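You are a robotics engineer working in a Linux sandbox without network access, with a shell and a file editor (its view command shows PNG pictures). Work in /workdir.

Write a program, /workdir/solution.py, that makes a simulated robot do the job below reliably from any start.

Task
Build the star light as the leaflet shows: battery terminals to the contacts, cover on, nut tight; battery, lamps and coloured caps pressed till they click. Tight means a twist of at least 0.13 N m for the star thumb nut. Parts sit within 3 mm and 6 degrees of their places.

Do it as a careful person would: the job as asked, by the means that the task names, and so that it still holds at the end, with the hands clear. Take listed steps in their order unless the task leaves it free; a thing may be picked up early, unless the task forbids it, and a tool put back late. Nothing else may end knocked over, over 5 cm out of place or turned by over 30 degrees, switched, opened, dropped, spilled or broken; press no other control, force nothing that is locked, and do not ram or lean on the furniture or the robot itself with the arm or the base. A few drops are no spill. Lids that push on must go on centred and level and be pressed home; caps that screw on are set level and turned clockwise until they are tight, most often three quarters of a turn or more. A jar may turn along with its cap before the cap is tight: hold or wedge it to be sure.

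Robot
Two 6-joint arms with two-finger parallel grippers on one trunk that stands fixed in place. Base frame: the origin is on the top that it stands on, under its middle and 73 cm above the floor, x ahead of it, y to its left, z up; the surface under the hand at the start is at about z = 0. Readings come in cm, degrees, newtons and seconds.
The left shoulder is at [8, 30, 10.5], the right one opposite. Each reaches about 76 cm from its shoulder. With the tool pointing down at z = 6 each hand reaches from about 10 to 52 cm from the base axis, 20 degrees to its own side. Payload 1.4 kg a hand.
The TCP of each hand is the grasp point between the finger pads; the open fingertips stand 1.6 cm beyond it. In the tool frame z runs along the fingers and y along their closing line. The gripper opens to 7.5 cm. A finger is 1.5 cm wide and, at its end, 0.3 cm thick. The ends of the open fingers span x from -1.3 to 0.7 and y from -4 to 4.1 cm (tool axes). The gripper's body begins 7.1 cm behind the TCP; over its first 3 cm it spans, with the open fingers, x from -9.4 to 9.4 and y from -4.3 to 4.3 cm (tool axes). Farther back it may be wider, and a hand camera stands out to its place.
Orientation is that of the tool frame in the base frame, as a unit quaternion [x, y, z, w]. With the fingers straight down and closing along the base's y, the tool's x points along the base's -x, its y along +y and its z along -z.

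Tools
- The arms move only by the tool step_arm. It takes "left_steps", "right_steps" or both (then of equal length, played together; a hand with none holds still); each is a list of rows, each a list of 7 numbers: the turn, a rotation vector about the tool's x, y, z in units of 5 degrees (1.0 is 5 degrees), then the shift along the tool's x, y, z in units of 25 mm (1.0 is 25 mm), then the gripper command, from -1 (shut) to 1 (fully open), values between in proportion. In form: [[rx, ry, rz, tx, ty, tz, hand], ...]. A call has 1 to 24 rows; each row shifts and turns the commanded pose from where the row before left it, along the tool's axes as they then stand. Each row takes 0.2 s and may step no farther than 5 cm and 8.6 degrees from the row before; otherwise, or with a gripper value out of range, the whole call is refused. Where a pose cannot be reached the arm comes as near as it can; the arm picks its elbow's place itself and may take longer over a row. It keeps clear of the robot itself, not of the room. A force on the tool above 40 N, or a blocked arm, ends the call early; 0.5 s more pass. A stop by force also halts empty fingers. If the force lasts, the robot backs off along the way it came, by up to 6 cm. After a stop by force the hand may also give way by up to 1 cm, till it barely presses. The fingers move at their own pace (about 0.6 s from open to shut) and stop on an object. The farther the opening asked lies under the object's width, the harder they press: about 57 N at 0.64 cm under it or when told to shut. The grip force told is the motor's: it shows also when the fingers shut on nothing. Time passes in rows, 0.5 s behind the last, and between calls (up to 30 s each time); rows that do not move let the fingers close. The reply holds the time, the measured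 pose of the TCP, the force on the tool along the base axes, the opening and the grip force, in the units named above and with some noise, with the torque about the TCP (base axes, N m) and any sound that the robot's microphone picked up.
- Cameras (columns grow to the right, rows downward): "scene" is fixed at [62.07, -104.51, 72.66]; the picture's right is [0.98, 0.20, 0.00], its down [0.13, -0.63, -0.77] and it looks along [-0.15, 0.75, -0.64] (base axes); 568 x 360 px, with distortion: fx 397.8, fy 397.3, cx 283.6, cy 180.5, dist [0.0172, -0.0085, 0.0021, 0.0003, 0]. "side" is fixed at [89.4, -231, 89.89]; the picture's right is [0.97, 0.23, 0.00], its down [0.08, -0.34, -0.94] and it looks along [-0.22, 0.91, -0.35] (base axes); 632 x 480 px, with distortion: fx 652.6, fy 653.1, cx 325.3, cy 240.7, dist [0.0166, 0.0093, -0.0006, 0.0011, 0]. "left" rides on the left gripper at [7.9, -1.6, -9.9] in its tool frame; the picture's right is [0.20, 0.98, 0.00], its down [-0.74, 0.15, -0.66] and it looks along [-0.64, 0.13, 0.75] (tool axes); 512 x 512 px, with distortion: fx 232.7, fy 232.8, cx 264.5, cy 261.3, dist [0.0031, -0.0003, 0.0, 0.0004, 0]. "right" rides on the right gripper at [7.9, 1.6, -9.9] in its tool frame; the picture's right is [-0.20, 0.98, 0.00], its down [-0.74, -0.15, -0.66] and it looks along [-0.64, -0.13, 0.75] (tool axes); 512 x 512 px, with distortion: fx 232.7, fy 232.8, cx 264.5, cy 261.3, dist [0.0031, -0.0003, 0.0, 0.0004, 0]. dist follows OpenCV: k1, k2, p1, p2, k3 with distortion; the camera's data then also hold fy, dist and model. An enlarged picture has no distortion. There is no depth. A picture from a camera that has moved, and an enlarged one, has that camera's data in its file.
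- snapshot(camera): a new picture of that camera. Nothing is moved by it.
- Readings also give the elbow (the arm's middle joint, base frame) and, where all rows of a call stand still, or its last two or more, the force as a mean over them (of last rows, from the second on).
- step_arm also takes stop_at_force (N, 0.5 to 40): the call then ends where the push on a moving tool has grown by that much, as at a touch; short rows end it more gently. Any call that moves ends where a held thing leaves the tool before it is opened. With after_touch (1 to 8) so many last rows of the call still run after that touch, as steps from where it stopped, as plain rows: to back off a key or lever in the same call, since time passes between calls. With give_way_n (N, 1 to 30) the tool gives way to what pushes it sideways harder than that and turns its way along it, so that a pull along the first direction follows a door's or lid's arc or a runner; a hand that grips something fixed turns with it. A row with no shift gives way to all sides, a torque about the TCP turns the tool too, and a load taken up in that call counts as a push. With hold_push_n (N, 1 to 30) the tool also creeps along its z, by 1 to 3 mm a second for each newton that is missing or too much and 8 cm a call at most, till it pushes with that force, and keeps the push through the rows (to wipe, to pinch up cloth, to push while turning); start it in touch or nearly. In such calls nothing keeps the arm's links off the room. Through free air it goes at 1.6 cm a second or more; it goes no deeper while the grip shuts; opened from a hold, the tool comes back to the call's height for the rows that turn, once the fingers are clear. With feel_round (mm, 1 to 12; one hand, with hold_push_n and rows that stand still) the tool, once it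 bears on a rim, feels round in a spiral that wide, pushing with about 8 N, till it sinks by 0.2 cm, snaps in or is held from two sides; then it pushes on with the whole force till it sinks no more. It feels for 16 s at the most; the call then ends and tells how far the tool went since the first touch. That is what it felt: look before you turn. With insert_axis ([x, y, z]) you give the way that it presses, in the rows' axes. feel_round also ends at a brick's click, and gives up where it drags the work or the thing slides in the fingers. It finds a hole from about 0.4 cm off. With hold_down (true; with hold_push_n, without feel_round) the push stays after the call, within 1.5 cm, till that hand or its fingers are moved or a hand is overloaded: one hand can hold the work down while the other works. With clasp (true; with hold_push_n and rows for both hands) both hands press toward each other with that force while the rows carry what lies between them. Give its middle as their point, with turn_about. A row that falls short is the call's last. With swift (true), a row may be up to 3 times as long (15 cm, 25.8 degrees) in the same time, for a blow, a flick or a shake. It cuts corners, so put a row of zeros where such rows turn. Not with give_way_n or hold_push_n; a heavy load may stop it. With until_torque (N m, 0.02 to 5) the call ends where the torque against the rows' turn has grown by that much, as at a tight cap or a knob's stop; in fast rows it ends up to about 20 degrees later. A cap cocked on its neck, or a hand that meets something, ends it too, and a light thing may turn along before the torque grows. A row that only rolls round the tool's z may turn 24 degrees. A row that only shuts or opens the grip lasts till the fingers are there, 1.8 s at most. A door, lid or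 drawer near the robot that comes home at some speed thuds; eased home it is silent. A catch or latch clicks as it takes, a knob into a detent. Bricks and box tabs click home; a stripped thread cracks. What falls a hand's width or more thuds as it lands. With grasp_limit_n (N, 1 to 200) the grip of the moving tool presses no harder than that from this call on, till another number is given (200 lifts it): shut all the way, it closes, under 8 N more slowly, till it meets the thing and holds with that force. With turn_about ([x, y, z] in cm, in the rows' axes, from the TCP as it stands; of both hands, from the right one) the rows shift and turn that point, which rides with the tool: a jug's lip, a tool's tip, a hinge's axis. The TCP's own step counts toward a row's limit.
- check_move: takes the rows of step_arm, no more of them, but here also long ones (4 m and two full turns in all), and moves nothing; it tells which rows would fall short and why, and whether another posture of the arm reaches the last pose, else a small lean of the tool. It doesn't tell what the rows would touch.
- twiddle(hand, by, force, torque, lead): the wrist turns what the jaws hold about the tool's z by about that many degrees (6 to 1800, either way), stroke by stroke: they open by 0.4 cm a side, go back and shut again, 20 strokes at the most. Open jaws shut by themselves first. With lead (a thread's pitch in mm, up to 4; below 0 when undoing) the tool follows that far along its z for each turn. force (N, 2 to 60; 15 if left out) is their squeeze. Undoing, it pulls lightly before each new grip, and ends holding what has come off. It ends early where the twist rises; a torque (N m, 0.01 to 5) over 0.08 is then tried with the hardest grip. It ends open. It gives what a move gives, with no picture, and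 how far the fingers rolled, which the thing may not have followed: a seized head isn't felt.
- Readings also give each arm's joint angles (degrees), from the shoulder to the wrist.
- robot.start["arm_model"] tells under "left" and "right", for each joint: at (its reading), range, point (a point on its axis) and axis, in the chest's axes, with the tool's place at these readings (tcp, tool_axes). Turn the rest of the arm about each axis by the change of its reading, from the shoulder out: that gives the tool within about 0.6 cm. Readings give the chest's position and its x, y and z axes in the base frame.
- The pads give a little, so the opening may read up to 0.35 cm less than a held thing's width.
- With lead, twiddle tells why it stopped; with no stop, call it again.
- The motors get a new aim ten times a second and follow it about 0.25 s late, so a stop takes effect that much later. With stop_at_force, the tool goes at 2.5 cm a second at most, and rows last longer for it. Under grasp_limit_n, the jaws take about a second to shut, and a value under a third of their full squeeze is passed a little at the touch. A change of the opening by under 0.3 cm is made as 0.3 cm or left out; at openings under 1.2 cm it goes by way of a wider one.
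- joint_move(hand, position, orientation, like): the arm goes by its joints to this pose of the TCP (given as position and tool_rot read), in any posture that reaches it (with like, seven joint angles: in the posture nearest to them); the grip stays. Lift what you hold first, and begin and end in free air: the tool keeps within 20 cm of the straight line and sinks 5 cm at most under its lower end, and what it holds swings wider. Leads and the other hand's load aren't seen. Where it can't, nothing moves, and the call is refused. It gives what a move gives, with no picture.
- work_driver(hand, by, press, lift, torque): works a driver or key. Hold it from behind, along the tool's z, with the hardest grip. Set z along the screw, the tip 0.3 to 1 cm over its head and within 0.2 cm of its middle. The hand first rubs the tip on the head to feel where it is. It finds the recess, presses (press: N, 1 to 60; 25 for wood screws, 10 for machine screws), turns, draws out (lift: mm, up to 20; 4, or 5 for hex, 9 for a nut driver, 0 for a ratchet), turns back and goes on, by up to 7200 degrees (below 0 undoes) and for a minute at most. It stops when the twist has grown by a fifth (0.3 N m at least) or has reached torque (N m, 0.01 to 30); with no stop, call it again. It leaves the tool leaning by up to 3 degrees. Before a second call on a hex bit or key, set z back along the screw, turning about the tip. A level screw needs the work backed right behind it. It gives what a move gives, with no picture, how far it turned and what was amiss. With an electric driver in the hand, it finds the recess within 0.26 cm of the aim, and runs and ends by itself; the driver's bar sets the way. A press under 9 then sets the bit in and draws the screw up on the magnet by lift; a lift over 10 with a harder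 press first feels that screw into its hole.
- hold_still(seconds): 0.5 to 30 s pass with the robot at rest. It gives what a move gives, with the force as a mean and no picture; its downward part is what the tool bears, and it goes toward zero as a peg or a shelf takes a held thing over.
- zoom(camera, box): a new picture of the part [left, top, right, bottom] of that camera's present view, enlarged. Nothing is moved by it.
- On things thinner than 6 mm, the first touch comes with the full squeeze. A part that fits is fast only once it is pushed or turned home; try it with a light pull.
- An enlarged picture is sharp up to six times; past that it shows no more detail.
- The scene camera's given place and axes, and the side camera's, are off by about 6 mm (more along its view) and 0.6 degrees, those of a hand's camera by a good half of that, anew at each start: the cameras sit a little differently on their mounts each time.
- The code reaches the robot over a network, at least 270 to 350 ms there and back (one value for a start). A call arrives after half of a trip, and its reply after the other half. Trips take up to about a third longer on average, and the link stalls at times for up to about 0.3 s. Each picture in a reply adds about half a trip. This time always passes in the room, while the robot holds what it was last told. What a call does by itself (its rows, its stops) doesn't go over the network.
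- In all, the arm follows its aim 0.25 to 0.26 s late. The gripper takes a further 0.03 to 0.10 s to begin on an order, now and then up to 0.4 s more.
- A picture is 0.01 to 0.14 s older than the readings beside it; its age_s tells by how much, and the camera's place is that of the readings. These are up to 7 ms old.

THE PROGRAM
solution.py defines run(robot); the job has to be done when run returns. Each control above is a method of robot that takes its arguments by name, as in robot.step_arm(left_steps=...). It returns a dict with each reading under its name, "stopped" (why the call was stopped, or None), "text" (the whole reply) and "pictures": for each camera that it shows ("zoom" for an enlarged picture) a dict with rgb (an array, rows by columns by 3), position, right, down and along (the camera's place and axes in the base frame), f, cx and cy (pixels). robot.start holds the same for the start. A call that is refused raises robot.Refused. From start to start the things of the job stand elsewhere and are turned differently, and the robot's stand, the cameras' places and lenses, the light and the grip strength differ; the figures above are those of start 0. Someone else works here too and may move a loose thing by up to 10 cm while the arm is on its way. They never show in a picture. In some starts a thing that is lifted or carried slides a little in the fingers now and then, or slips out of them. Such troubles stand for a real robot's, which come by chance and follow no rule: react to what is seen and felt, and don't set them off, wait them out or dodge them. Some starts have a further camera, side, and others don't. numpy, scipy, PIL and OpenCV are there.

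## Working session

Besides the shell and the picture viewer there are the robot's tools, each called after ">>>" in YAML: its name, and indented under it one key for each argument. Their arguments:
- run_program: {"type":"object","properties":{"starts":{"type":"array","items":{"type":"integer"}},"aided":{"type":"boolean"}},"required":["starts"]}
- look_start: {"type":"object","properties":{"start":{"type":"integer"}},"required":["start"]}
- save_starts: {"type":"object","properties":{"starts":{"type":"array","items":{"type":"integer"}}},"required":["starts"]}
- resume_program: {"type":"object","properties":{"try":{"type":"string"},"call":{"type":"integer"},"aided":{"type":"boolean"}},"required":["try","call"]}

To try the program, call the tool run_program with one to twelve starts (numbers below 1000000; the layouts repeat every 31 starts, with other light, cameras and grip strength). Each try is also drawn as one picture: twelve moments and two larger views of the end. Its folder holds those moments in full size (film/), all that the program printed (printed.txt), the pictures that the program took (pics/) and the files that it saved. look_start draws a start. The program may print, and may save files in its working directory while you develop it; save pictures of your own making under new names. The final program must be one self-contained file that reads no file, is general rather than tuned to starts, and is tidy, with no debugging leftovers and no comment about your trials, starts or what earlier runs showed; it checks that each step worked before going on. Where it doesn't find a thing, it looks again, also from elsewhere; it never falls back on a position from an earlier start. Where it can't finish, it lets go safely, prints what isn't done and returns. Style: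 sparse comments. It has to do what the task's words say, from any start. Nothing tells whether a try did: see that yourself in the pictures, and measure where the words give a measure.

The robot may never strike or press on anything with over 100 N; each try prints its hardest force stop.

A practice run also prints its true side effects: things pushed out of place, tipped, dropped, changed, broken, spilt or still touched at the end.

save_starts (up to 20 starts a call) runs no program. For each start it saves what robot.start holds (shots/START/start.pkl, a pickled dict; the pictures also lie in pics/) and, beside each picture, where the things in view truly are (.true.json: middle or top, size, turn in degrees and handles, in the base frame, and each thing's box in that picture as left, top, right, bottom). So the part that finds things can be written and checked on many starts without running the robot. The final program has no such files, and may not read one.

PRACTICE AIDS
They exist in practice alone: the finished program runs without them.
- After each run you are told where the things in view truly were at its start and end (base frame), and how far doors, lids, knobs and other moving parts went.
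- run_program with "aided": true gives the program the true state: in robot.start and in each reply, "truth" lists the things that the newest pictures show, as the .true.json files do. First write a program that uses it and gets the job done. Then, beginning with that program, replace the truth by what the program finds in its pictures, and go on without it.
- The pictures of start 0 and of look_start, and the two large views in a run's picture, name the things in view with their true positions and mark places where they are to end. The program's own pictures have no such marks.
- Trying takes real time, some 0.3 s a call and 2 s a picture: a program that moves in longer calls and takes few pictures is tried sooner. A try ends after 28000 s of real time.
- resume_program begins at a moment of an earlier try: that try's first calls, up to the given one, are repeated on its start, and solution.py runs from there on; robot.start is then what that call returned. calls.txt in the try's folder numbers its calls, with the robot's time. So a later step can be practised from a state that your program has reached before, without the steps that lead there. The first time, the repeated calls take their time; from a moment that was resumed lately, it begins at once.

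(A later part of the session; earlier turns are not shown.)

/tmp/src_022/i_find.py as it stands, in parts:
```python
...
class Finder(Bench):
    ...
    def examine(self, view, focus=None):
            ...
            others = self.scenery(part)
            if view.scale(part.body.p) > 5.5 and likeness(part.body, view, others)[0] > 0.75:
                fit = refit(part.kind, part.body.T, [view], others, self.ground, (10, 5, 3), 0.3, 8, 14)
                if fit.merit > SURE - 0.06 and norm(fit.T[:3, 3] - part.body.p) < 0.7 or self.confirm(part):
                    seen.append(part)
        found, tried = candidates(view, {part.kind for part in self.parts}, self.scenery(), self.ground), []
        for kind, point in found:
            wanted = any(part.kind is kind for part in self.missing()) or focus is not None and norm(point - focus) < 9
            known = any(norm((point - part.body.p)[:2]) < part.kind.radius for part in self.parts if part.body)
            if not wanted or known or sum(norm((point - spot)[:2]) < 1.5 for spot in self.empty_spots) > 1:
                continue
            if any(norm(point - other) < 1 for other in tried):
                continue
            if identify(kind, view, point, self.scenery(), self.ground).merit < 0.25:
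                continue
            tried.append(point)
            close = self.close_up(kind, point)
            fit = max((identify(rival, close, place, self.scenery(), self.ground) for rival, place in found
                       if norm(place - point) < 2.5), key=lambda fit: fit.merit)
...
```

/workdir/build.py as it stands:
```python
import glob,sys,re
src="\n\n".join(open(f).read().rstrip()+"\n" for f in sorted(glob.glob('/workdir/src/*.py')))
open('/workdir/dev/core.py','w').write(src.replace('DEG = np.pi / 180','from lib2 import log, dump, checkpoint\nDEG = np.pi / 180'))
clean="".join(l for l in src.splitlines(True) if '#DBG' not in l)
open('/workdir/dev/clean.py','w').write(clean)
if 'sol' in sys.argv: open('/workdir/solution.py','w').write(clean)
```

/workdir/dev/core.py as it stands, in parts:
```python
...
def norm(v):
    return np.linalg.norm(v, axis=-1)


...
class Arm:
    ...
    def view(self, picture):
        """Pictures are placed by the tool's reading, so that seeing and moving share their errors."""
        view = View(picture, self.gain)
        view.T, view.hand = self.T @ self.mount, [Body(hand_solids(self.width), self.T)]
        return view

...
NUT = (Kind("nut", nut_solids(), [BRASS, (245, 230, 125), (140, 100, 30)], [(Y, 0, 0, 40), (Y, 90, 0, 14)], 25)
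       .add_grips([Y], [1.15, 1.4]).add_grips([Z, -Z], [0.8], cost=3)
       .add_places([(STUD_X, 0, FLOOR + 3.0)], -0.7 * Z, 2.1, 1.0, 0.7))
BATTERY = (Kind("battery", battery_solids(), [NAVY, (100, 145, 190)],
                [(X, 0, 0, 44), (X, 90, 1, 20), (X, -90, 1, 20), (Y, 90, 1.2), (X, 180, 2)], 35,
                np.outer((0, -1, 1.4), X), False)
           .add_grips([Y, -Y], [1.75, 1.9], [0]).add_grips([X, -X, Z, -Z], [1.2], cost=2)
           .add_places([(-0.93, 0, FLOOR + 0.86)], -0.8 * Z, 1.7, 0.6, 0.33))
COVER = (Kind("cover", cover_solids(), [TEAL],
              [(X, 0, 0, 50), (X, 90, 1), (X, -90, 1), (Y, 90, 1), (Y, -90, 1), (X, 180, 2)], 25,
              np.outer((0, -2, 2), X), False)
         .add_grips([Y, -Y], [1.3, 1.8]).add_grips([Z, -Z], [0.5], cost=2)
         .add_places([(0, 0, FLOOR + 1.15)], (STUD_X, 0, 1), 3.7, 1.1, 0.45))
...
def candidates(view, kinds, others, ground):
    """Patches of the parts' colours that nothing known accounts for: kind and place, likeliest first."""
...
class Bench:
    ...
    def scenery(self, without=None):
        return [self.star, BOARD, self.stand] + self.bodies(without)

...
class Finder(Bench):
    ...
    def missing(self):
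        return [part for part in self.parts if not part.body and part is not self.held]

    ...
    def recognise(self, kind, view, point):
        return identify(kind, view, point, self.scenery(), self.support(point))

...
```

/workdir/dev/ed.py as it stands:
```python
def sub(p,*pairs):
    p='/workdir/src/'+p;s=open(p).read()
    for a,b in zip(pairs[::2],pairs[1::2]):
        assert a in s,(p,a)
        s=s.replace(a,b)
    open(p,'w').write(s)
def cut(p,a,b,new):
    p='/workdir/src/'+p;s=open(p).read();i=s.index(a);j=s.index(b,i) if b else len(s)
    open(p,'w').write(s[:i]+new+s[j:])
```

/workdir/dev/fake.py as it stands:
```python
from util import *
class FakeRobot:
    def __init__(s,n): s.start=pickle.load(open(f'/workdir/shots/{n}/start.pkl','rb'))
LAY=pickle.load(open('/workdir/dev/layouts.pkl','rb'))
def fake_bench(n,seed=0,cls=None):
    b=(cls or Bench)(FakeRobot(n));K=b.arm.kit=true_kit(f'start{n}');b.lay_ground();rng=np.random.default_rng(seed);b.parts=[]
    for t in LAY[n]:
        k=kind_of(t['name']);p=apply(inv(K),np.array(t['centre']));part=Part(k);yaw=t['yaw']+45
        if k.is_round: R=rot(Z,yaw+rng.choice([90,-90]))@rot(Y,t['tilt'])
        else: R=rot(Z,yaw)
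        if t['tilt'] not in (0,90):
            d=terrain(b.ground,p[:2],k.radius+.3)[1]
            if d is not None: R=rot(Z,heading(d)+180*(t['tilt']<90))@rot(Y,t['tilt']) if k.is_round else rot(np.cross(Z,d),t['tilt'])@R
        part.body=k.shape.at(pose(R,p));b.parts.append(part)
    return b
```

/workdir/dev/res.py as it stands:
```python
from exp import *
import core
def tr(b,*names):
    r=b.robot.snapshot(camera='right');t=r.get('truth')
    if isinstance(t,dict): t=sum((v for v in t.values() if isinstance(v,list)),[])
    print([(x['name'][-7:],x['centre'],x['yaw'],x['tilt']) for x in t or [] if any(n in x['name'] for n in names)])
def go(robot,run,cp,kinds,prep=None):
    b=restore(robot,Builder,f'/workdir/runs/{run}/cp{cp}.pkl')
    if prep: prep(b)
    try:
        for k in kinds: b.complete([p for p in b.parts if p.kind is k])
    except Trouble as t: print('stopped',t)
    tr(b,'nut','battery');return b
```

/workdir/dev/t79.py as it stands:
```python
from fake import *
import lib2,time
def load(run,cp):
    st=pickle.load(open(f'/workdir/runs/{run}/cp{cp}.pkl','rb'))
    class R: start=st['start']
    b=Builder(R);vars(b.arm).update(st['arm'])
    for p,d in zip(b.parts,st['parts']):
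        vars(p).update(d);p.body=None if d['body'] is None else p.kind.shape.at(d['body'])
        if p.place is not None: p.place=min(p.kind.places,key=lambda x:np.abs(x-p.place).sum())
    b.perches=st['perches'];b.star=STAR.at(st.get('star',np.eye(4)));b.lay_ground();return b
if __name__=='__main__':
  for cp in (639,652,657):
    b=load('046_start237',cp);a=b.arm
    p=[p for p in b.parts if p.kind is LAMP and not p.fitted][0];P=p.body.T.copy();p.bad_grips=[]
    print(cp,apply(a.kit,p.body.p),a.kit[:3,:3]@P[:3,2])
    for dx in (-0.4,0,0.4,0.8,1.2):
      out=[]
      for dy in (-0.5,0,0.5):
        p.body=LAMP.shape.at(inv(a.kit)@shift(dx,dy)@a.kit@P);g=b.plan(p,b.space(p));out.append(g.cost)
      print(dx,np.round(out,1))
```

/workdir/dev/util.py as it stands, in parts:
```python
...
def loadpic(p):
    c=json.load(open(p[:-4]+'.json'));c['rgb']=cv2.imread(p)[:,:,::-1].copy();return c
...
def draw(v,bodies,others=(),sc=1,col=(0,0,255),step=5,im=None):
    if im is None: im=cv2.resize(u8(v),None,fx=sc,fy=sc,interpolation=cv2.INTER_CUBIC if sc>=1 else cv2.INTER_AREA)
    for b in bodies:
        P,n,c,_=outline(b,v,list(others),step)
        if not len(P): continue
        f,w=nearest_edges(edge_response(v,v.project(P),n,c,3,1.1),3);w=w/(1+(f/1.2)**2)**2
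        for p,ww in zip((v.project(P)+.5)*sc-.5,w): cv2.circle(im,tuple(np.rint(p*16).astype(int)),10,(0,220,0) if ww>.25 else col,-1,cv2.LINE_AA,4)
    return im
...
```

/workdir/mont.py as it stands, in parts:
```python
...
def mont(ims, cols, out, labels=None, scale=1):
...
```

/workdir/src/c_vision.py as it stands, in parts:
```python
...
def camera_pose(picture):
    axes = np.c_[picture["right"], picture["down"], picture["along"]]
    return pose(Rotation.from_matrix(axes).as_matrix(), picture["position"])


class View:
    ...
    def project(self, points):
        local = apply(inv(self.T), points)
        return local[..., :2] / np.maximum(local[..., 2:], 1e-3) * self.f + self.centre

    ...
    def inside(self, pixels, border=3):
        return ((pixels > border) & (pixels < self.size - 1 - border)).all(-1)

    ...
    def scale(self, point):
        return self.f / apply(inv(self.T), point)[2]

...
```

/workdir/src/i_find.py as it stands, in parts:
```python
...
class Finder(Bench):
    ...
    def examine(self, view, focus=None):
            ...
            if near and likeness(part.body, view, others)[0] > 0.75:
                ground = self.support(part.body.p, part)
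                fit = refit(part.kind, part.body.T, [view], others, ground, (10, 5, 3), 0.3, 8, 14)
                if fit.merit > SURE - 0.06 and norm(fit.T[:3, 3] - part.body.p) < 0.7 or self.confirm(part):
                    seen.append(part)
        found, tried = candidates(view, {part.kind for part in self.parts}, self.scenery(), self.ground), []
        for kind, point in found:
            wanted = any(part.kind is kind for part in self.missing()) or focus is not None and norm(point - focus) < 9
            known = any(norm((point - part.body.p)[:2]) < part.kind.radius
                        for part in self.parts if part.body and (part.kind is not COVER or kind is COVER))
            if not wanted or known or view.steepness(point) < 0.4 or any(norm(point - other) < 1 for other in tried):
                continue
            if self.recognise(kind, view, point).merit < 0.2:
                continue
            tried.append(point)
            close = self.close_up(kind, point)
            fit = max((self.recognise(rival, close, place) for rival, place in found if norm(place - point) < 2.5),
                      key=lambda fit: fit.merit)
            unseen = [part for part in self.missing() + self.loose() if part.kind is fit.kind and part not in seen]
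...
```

```bash
cd /workdir/dev && cat > t97.py <<'E'
from t79 import *
def view_of(b,f,width=7.5):
    pic=loadpic(f);T=camera_pose(pic)@inv(b.arm.told_mount)
    b.arm.reply=dict(right_tool_rot=Rotation.from_matrix(T[:3,:3]).as_quat(),right_position=T[:3,3],right_grip_width=width);return b.arm.view(pic)
if __name__=='__main__':
  run=sys.argv[1];b=load(sys.argv[2],int(sys.argv[3]));ims=[]
  for f in sorted(glob.glob(f'/workdir/runs/{run}/pics/*_right.png'))[:int(sys.argv[4])]:
    v=view_of(b,f,0.3)
    c=candidates(v,{p.kind for p in b.missing()},b.scenery(),b.ground)
    print(f[-13:],[(k.name,p.round(1),round(b.recognise(k,v,p).merit,2)) for k,p in c][:5],v.scale(4*Z).round(1),v.project(4*Z).round())
    if v.inside(v.project(4*Z)): ims.append(draw(v,[b.star],[],1,step=12))
  mont(ims[:6],3,'/workdir/m.png',['']*6,0.8)
E
python3 t97.py 061_start711 057_start711 250 12
```

```text
295_right.png [] 13.0 [-7. 78.]
298_right.png [] 10.6 [297. 143.]
302_right.png [] 9.4 [359. 365.]
306_right.png [] 13.9 [-32.   8.]
309_right.png [] 9.3 [249. 393.]
312_right.png [] 9.0 [266. 491.]
315_right.png [] 15.6 [-34. 235.]
318_right.png [('nut', array([0. , 0.6, 5.5]), np.float64(0.53))] 8.8 [197. 187.]
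322_right.png [] 7.6 [346. 379.]
326_right.png [] 19.5 [731. 535.]
329_right.png [] 15.7 [ 268. -140.]
332_right.png [] 36.4 [ 997. -860.]
```

View /workdir/m.png

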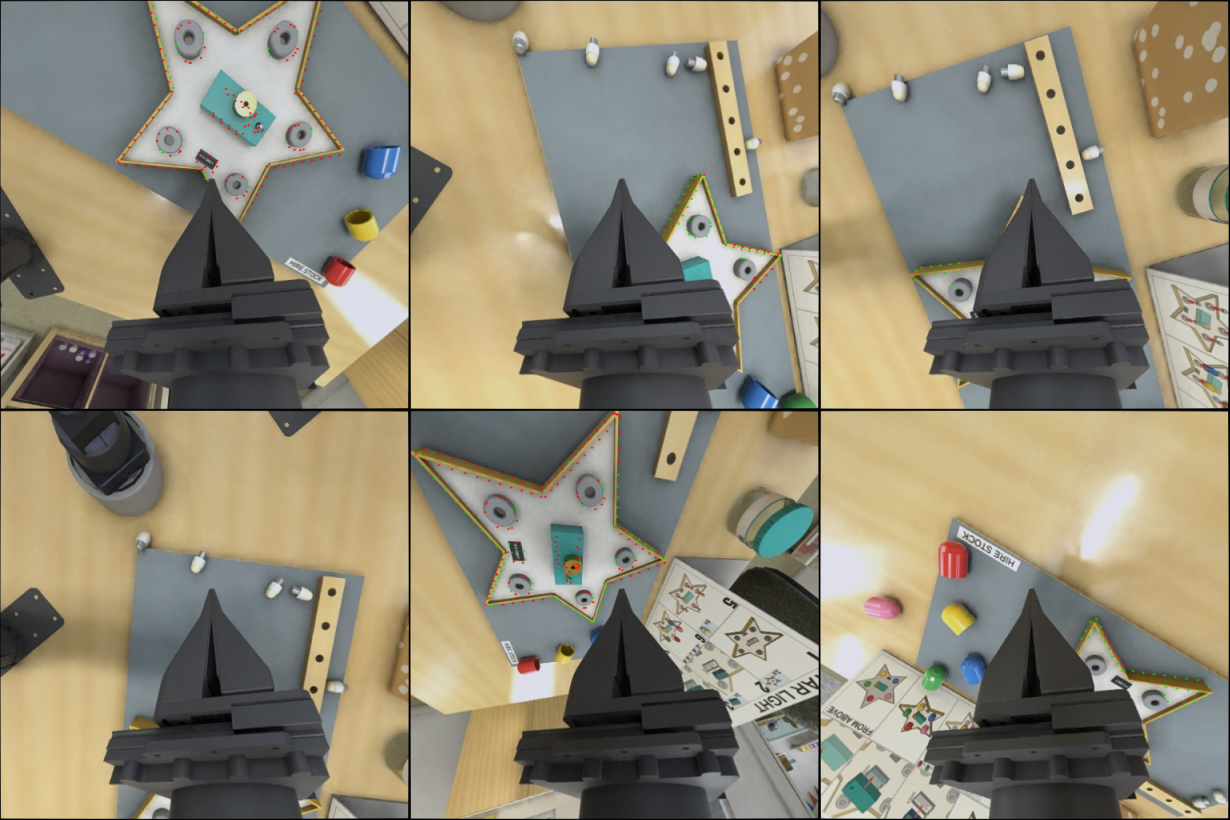

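```bash
cd /workdir && python3 - <<'E'
import sys; sys.path.insert(0,'/workdir/dev')
from ed import *
sub('i_find.py','''            known = any(norm((point - part.body.p)[:2]) < part.kind.radius
                        for part in self.parts if part.body and (part.kind is not COVER or kind is COVER))
''','''            known = any(norm((point - part.body.p)[:2]) < part.kind.radius for part in self.parts
                        if part.body and (part.kind is kind or not part.fitted and part.kind is not COVER))
''')
E
python3 build.py; cat > solution.py <<'E'
import sys; sys.path.insert(0,'/workdir/dev')
from res import *
def run(robot): go(robot,'057_start711',250,[NUT])
E
```

```text
(no output)
```

>>> resume_program:
  try: "057_start711"
  call: 250
  aided: true

```text
start 711: the program ran to its end; ended at 963 s after 166 calls; force stops 0; side effects: none; picture: runs/062_start711/film.png
truly, at the start (base frame, cm): star battery cover middle [31.0, -0.6, 2.1], turned -116.0 degrees; block battery middle [21.6, 2.2, 1.8], turned -13.0 degrees; star thumb nut middle [15.8, -5.9, 1.6], turned -131.0 degrees; push-in lamp middle [26.9, 9.1, 1.7], turned -61.0 degrees; red lamp cap middle [57.2, -47.5, 2.8], turned -29.0 degrees; push-in lamp middle [40.9, 5.4, 1.7], turned -42.0 degrees; green lamp cap middle [72.7, -27.8, 2.8], turned -50.0 degrees; push-in lamp middle [7.9, -3.6, 1.0], turned 180.0 degrees; yellow lamp cap middle [61.1, -38.9, 2.8], turned 24.0 degrees; push-in lamp middle [24.1, 6.7, 1.7], turned 15.0 degrees; blue lamp cap middle [62.8, -28.7, 2.8], turned -4.0 degrees; push-in lamp middle [15.0, 0.6, 1.7], turned -156.0 degrees; pink lamp cap middle [76.4, -43.4, 1.9], turned 68.0 degrees; star light case middle [43.6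, -17.2, 3.3], turned -45.0 degrees; star light kit board middle [43.3, -17.5, 1.1], turned -45.0 degrees; kraft party bag middle [46.3, 19.4, 5.9]
truly, at the end (base frame, cm): star battery cover middle [42.6, -18.2, 3.6], turned -45.0 degrees; star thumb nut middle [44.6, -20.2, 5.5], turned 80.0 degrees; push-in lamp middle [26.9, 9.1, 1.7], turned -61.0 degrees; red lamp cap middle [57.2, -47.5, 2.8], turned -29.0 degrees; push-in lamp middle [40.9, 5.4, 1.7], turned -42.0 degrees; green lamp cap middle [72.7, -27.8, 2.8], turned -50.0 degrees; push-in lamp middle [7.9, -3.5, 1.0], turned 167.0 degrees; yellow lamp cap middle [61.1, -38.9, 2.8], turned 24.0 degrees; push-in lamp middle [24.1, 6.7, 1.7], turned 15.0 degrees; blue lamp cap middle [62.8, -28.7, 2.8], turned -4.0 degrees; push-in lamp middle [15.0, 0.7, 1.7], turned -156.0 degrees; pink lamp cap middle [76.4, -43.4, 1.9], turned 68.0 degrees; star light case middle [43.7, -17.2, 3.3], turned -45.0 degrees; star light kit board middle [43.4, -17.5, 1.1], turned -45.0 degrees; favour box middle [10.5, 58.1, 3.3], turned 50.0 degrees; favour jar lid middle [57.6, 8.1, 8.1], turned 135.0 degrees
[('y cover', [42.6, -18.2, 3.6], -45.0, 0), ('umb nut', [44.6, -20.2, 5.5], 80.0, 0)]
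```

```bash
cd /workdir && grep -v "lower\|CHECKP\|fingers\| dip \|confirm lamp\|regrip\|sight" runs/062_start711/log.txt | sed 's/np.float64//g; s/  */ /g' | cut -c1-170 | head -24; cat > solution.py <<'E'
import sys; sys.path.insert(0,'/workdir/dev')
from res import *
def run(robot): go(robot,'057_start704',151,[BATTERY,COVER])
E
```

```text
[253 636s] survey [-21.73 35.55 56.38 78.3 71. 90.25] ['nut']
[256 641s] survey [ -6.61 2.14 100.5 70.27 69.6 82.41] ['nut']
[259 646s] survey [ 7.24 0.31 117.3 70.92 47.65 46.04] ['nut']
[262 653s] survey [-20.21 16.31 67.32 82.12 90.15 104.9 ] ['nut']
[265 658s] survey [24.04 30.72 72.68 81.01 54.78 71.64] ['nut']
[269 666s] survey [40.41 16.05 93.21 79.48 55.29 63.73] ['nut']
[272 672s] survey [ -0.7 24.8 77.94 48.05 88.45 102.49] ['nut']
[275 678s] survey [23.98 20.4 61.96 83.3 89.88 46.07] ['nut']
[276 678s] cand nut [0.11 0.52 5.49] nut 0.72 1
[276 678s] CHOOSE nut [0.41]
[280 687s] confirm nut 0.63 0.63 [ 0.21 0.13 -0.01 -0.27 0.05 0.35] [0.06 0.64 5.48] [ 0. -0.01 1. ]
[280 687s] plan nut 0.7 open 3.96 width 2.36 True tool z [-0. -0.01 -1. ] y [ 0.13 0.99 -0.01] [-0.21 0.19 0.03 0.56 0.03 -0.37]
[284 694s] at grip [0.07 0.06 0.05] [-0.11 -0.42 -0.01] [-0.9 -0.3 1.7]
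[285 696s] closed 2.27 2.36 21.4 [ 0.02 0.13 -0.06]
[286 698s] bring nut [0.53 3.56] [-0.01 0. -1. ]
[290 706s] in hand nut 0.37 0.64 [ 0.15 0.03 0.02 0.09 0. -0.09] at [0.11 0.03 1.2 ]
[290 706s] or 0.41 0.65 [ 0.16 0.04 -0.02 -10.41 -4.36 -19.34]
[296 714s] sink 0.5 [-0.03 -0.03 0.69] 0.73 [0.6 1.4 1.7]
[297 715s] STOP step_arm stopped in row 1 (right hand): the force on the tool changed by as much as was asked; the commanded pose now lies on the row's line, as far along
[297 715s] dipped [-0.03 -0. 0.44] 0.44 [-4.8 -1.7 -1.7]
[298 717s] sunk [ 0.05 -0.03 0.35] 0.44 [-4.9 -2. 3.2]
[301 726s] stroke [ 0.04 -0.06 -0.07] [-0.03 -0.02 0.05] 2.17 95.0359850645093
[312 749s] stroke [ 0.15 -0.1 -0.11] [ 0.05 -0.02 0.06] 2.31 96.71676963377367
[323 772s] stroke [ 0.22 -0.15 -0.06] [-0.02 -0.2 0.07] 2.15 96.3151272847077
```

>>> resume_program:
  try: "057_start704"
  call: 151
  aided: true

```text
start 704: the program ran to its end; ended at 612 s after 64 calls; force stops 0; side effects: none; picture: runs/063_start704/film.png
truly, at the start (base frame, cm): star battery cover middle [32.2, -0.4, 2.1], turned 68.0 degrees; block battery middle [18.5, 6.5, 1.6], turned -28.0 degrees; star thumb nut middle [29.2, 5.6, 1.6], turned 8.0 degrees; push-in lamp middle [14.1, -12.8, 0.8], turned -157.0 degrees; red lamp cap middle [48.6, -49.3, 1.9], turned 135.0 degrees; push-in lamp middle [35.5, 10.4, 1.7], turned -32.0 degrees; green lamp cap middle [71.6, -34.9, 2.8], turned 144.0 degrees; push-in lamp middle [26.0, 2.1, 1.7], turned -117.0 degrees; yellow lamp cap middle [62.7, -45.8, 2.8], turned 130.0 degrees; push-in lamp middle [19.3, -7.5, 1.7], turned -9.0 degrees; blue lamp cap middle [51.3, -40.0, 2.8], turned 43.0 degrees; push-in lamp middle [25.3, -6.8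, 1.7], turned -51.0 degrees; pink lamp cap middle [63.1, -25.6, 2.8], turned -100.0 degrees; kraft party bag middle [45.1, 22.5, 5.9]; star light case middle [43.6, -17.2, 3.3], turned -45.0 degrees; star light kit board middle [43.3, -17.5, 1.1], turned -45.0 degrees
truly, at the end (base frame, cm): star battery cover middle [42.6, -18.3, 3.7], turned -46.0 degrees; block battery middle [41.9, -17.7, 3.4], turned -45.0 degrees; star thumb nut middle [29.2, 5.6, 1.6], turned 8.0 degrees; push-in lamp middle [14.1, -12.8, 0.8], turned -157.0 degrees; red lamp cap middle [48.6, -49.3, 1.9], turned 135.0 degrees; push-in lamp middle [35.5, 10.4, 1.7], turned -32.0 degrees; green lamp cap middle [71.6, -34.9, 2.8], turned 144.0 degrees; push-in lamp middle [26.0, 2.1, 1.7], turned -117.0 degrees; yellow lamp cap middle [62.7, -45.8, 2.8], turned 130.0 degrees; push-in lamp middle [19.3, -7.5, 1.7], turned -9.0 degrees; blue lamp cap middle [51.3, -40.0, 2.8], turned 43.0 degrees; push-in lamp middle [25.3, -6.8, 1.7], turned -51.0 degrees; pink lamp cap middle [63.1, -25.6, 2.8], turned -100.0 degrees; star light case middle [43.6, -17.2, 3.3], turned -45.0 degrees; star light kit board middle [43.3, -17.5, 1.1], turned -45.0 degrees; favour box middle [10.5, 58.1, 3.3], turned 50.0 degrees
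[('y cover', [42.6, -18.3, 3.7], -46.0, 0), ('battery', [41.9, -17.7, 3.4], -45.0, 0), ('umb nut', [29.2, 5.6, 1.6], 8.0, 0)]
```

```bash
cd /workdir; ls; wc -l src/*.py; cat build.py
```

```text
L
__pycache__
build.py
dev
keep
m.png
m2.png
mont.py
pics
runs
shots
solution.py
src
start0
tab.py
view
   145 src/a_geometry.py
   144 src/b_models.py
   296 src/c_vision.py
    87 src/d_space.py
   241 src/e_arm.py
   266 src/f_parts.py
   134 src/g_bench.py
    61 src/h_plan.py
   112 src/i_find.py
   278 src/j_handle.py
   293 src/k_fit.py
   130 src/l_job.py
  2187 total
import glob,sys,re
src="\n\n".join(open(f).read().rstrip()+"\n" for f in sorted(glob.glob('/workdir/src/*.py')))
open('/workdir/dev/core.py','w').write(src.replace('DEG = np.pi / 180','from lib2 import log, dump, checkpoint\nDEG = np.pi / 180'))
clean="".join(l for l in src.splitlines(True) if '#DBG' not in l)
open('/workdir/dev/clean.py','w').write(clean)
if 'sol' in sys.argv: open('/workdir/solution.py','w').write(clean)
```

```bash
cd /workdir; cat dev/wrap_full.py; echo ------; cat dev/wrap_drop.py; echo -----; cat dev/res.py; echo ----; cat solution.py
```

```text
import sys; sys.path.insert(0,'/workdir/dev')
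from exp import *
import core
def run(robot):
    core.run(Rec(robot))
------
import sys; sys.path.insert(0,'/workdir/dev')
from exp import *
import core
PLAN={'battery':2,'cover':3,'nut':2,'lamp':3,'cap':3}
def run(robot):
    rng=np.random.default_rng(int(abs(robot.start['right_position'][0]*1000+robot.start['right_ft_force'][0]*1e5+robot.start['left_ft_force'][1]*1e4)))
    left=dict(PLAN);travel=Bench.travel;call=Arm.call;state={'on':False}
    def my_travel(self,T):
        key=self.held and self.held.kind.name.split()[-1]
        state['on']=bool(key and left[key]>0 and rng.random()<0.7 and norm(T[:3,3]-self.arm.T[:3,3])>6);state['key']=key
        try: travel(self,T)
        finally: state['on']=False
    def my_call(self,control,**kw):
        if state['on'] and control=='step_arm' and len(kw.get('right_steps',[]))>5:
            state['on']=False;left[state['key']]-=1
            rows=kw['right_steps'];j=int(rng.integers(1,len(rows)-1));g=min(2*(self.width+0.5)/7.5-1,1)
            rows=rows[:j]+[r[:6]+[g] for r in rows[j:j+3]];rows=rows[:22]+[[0]*6+[g]]+[[0]*6+[-1]]
            r=dict(call(self,control,right_steps=rows));r['stopped']='TEST DROP '+state['key'];log('DROP',state['key'],j,len(kw['right_steps']));return r
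        return call(self,control,**kw)
    Bench.travel,Arm.call=my_travel,my_call
    import builtins;P=builtins.print;msgs=[]
    core.print=lambda *a:msgs.append(' '.join(map(str,a)))
    core.run(Rec(robot))
    P(' | '.join(m.replace('Setback: ','').replace('stopped on the way: ','').replace('TEST DROP ','D:').replace('the ','')[:400 if 'Trace' in m else 60] for m in msgs))
-----
from exp import *
import core
def tr(b,*names):
    r=b.robot.snapshot(camera='right');t=r.get('truth')
    if isinstance(t,dict): t=sum((v for v in t.values() if isinstance(v,list)),[])
    print([(x['name'][-7:],x['centre'],x['yaw'],x['tilt']) for x in t or [] if any(n in x['name'] for n in names)])
def go(robot,run,cp,kinds,prep=None):
    b=restore(robot,Builder,f'/workdir/runs/{run}/cp{cp}.pkl')
    if prep: prep(b)
    try:
        for k in kinds: b.complete([p for p in b.parts if p.kind is k])
    except Trouble as t: print('stopped',t)
    tr(b,'nut','battery');return b
----
import sys; sys.path.insert(0,'/workdir/dev')
from res import *
def run(robot): go(robot,'057_start704',151,[BATTERY,COVER])
```

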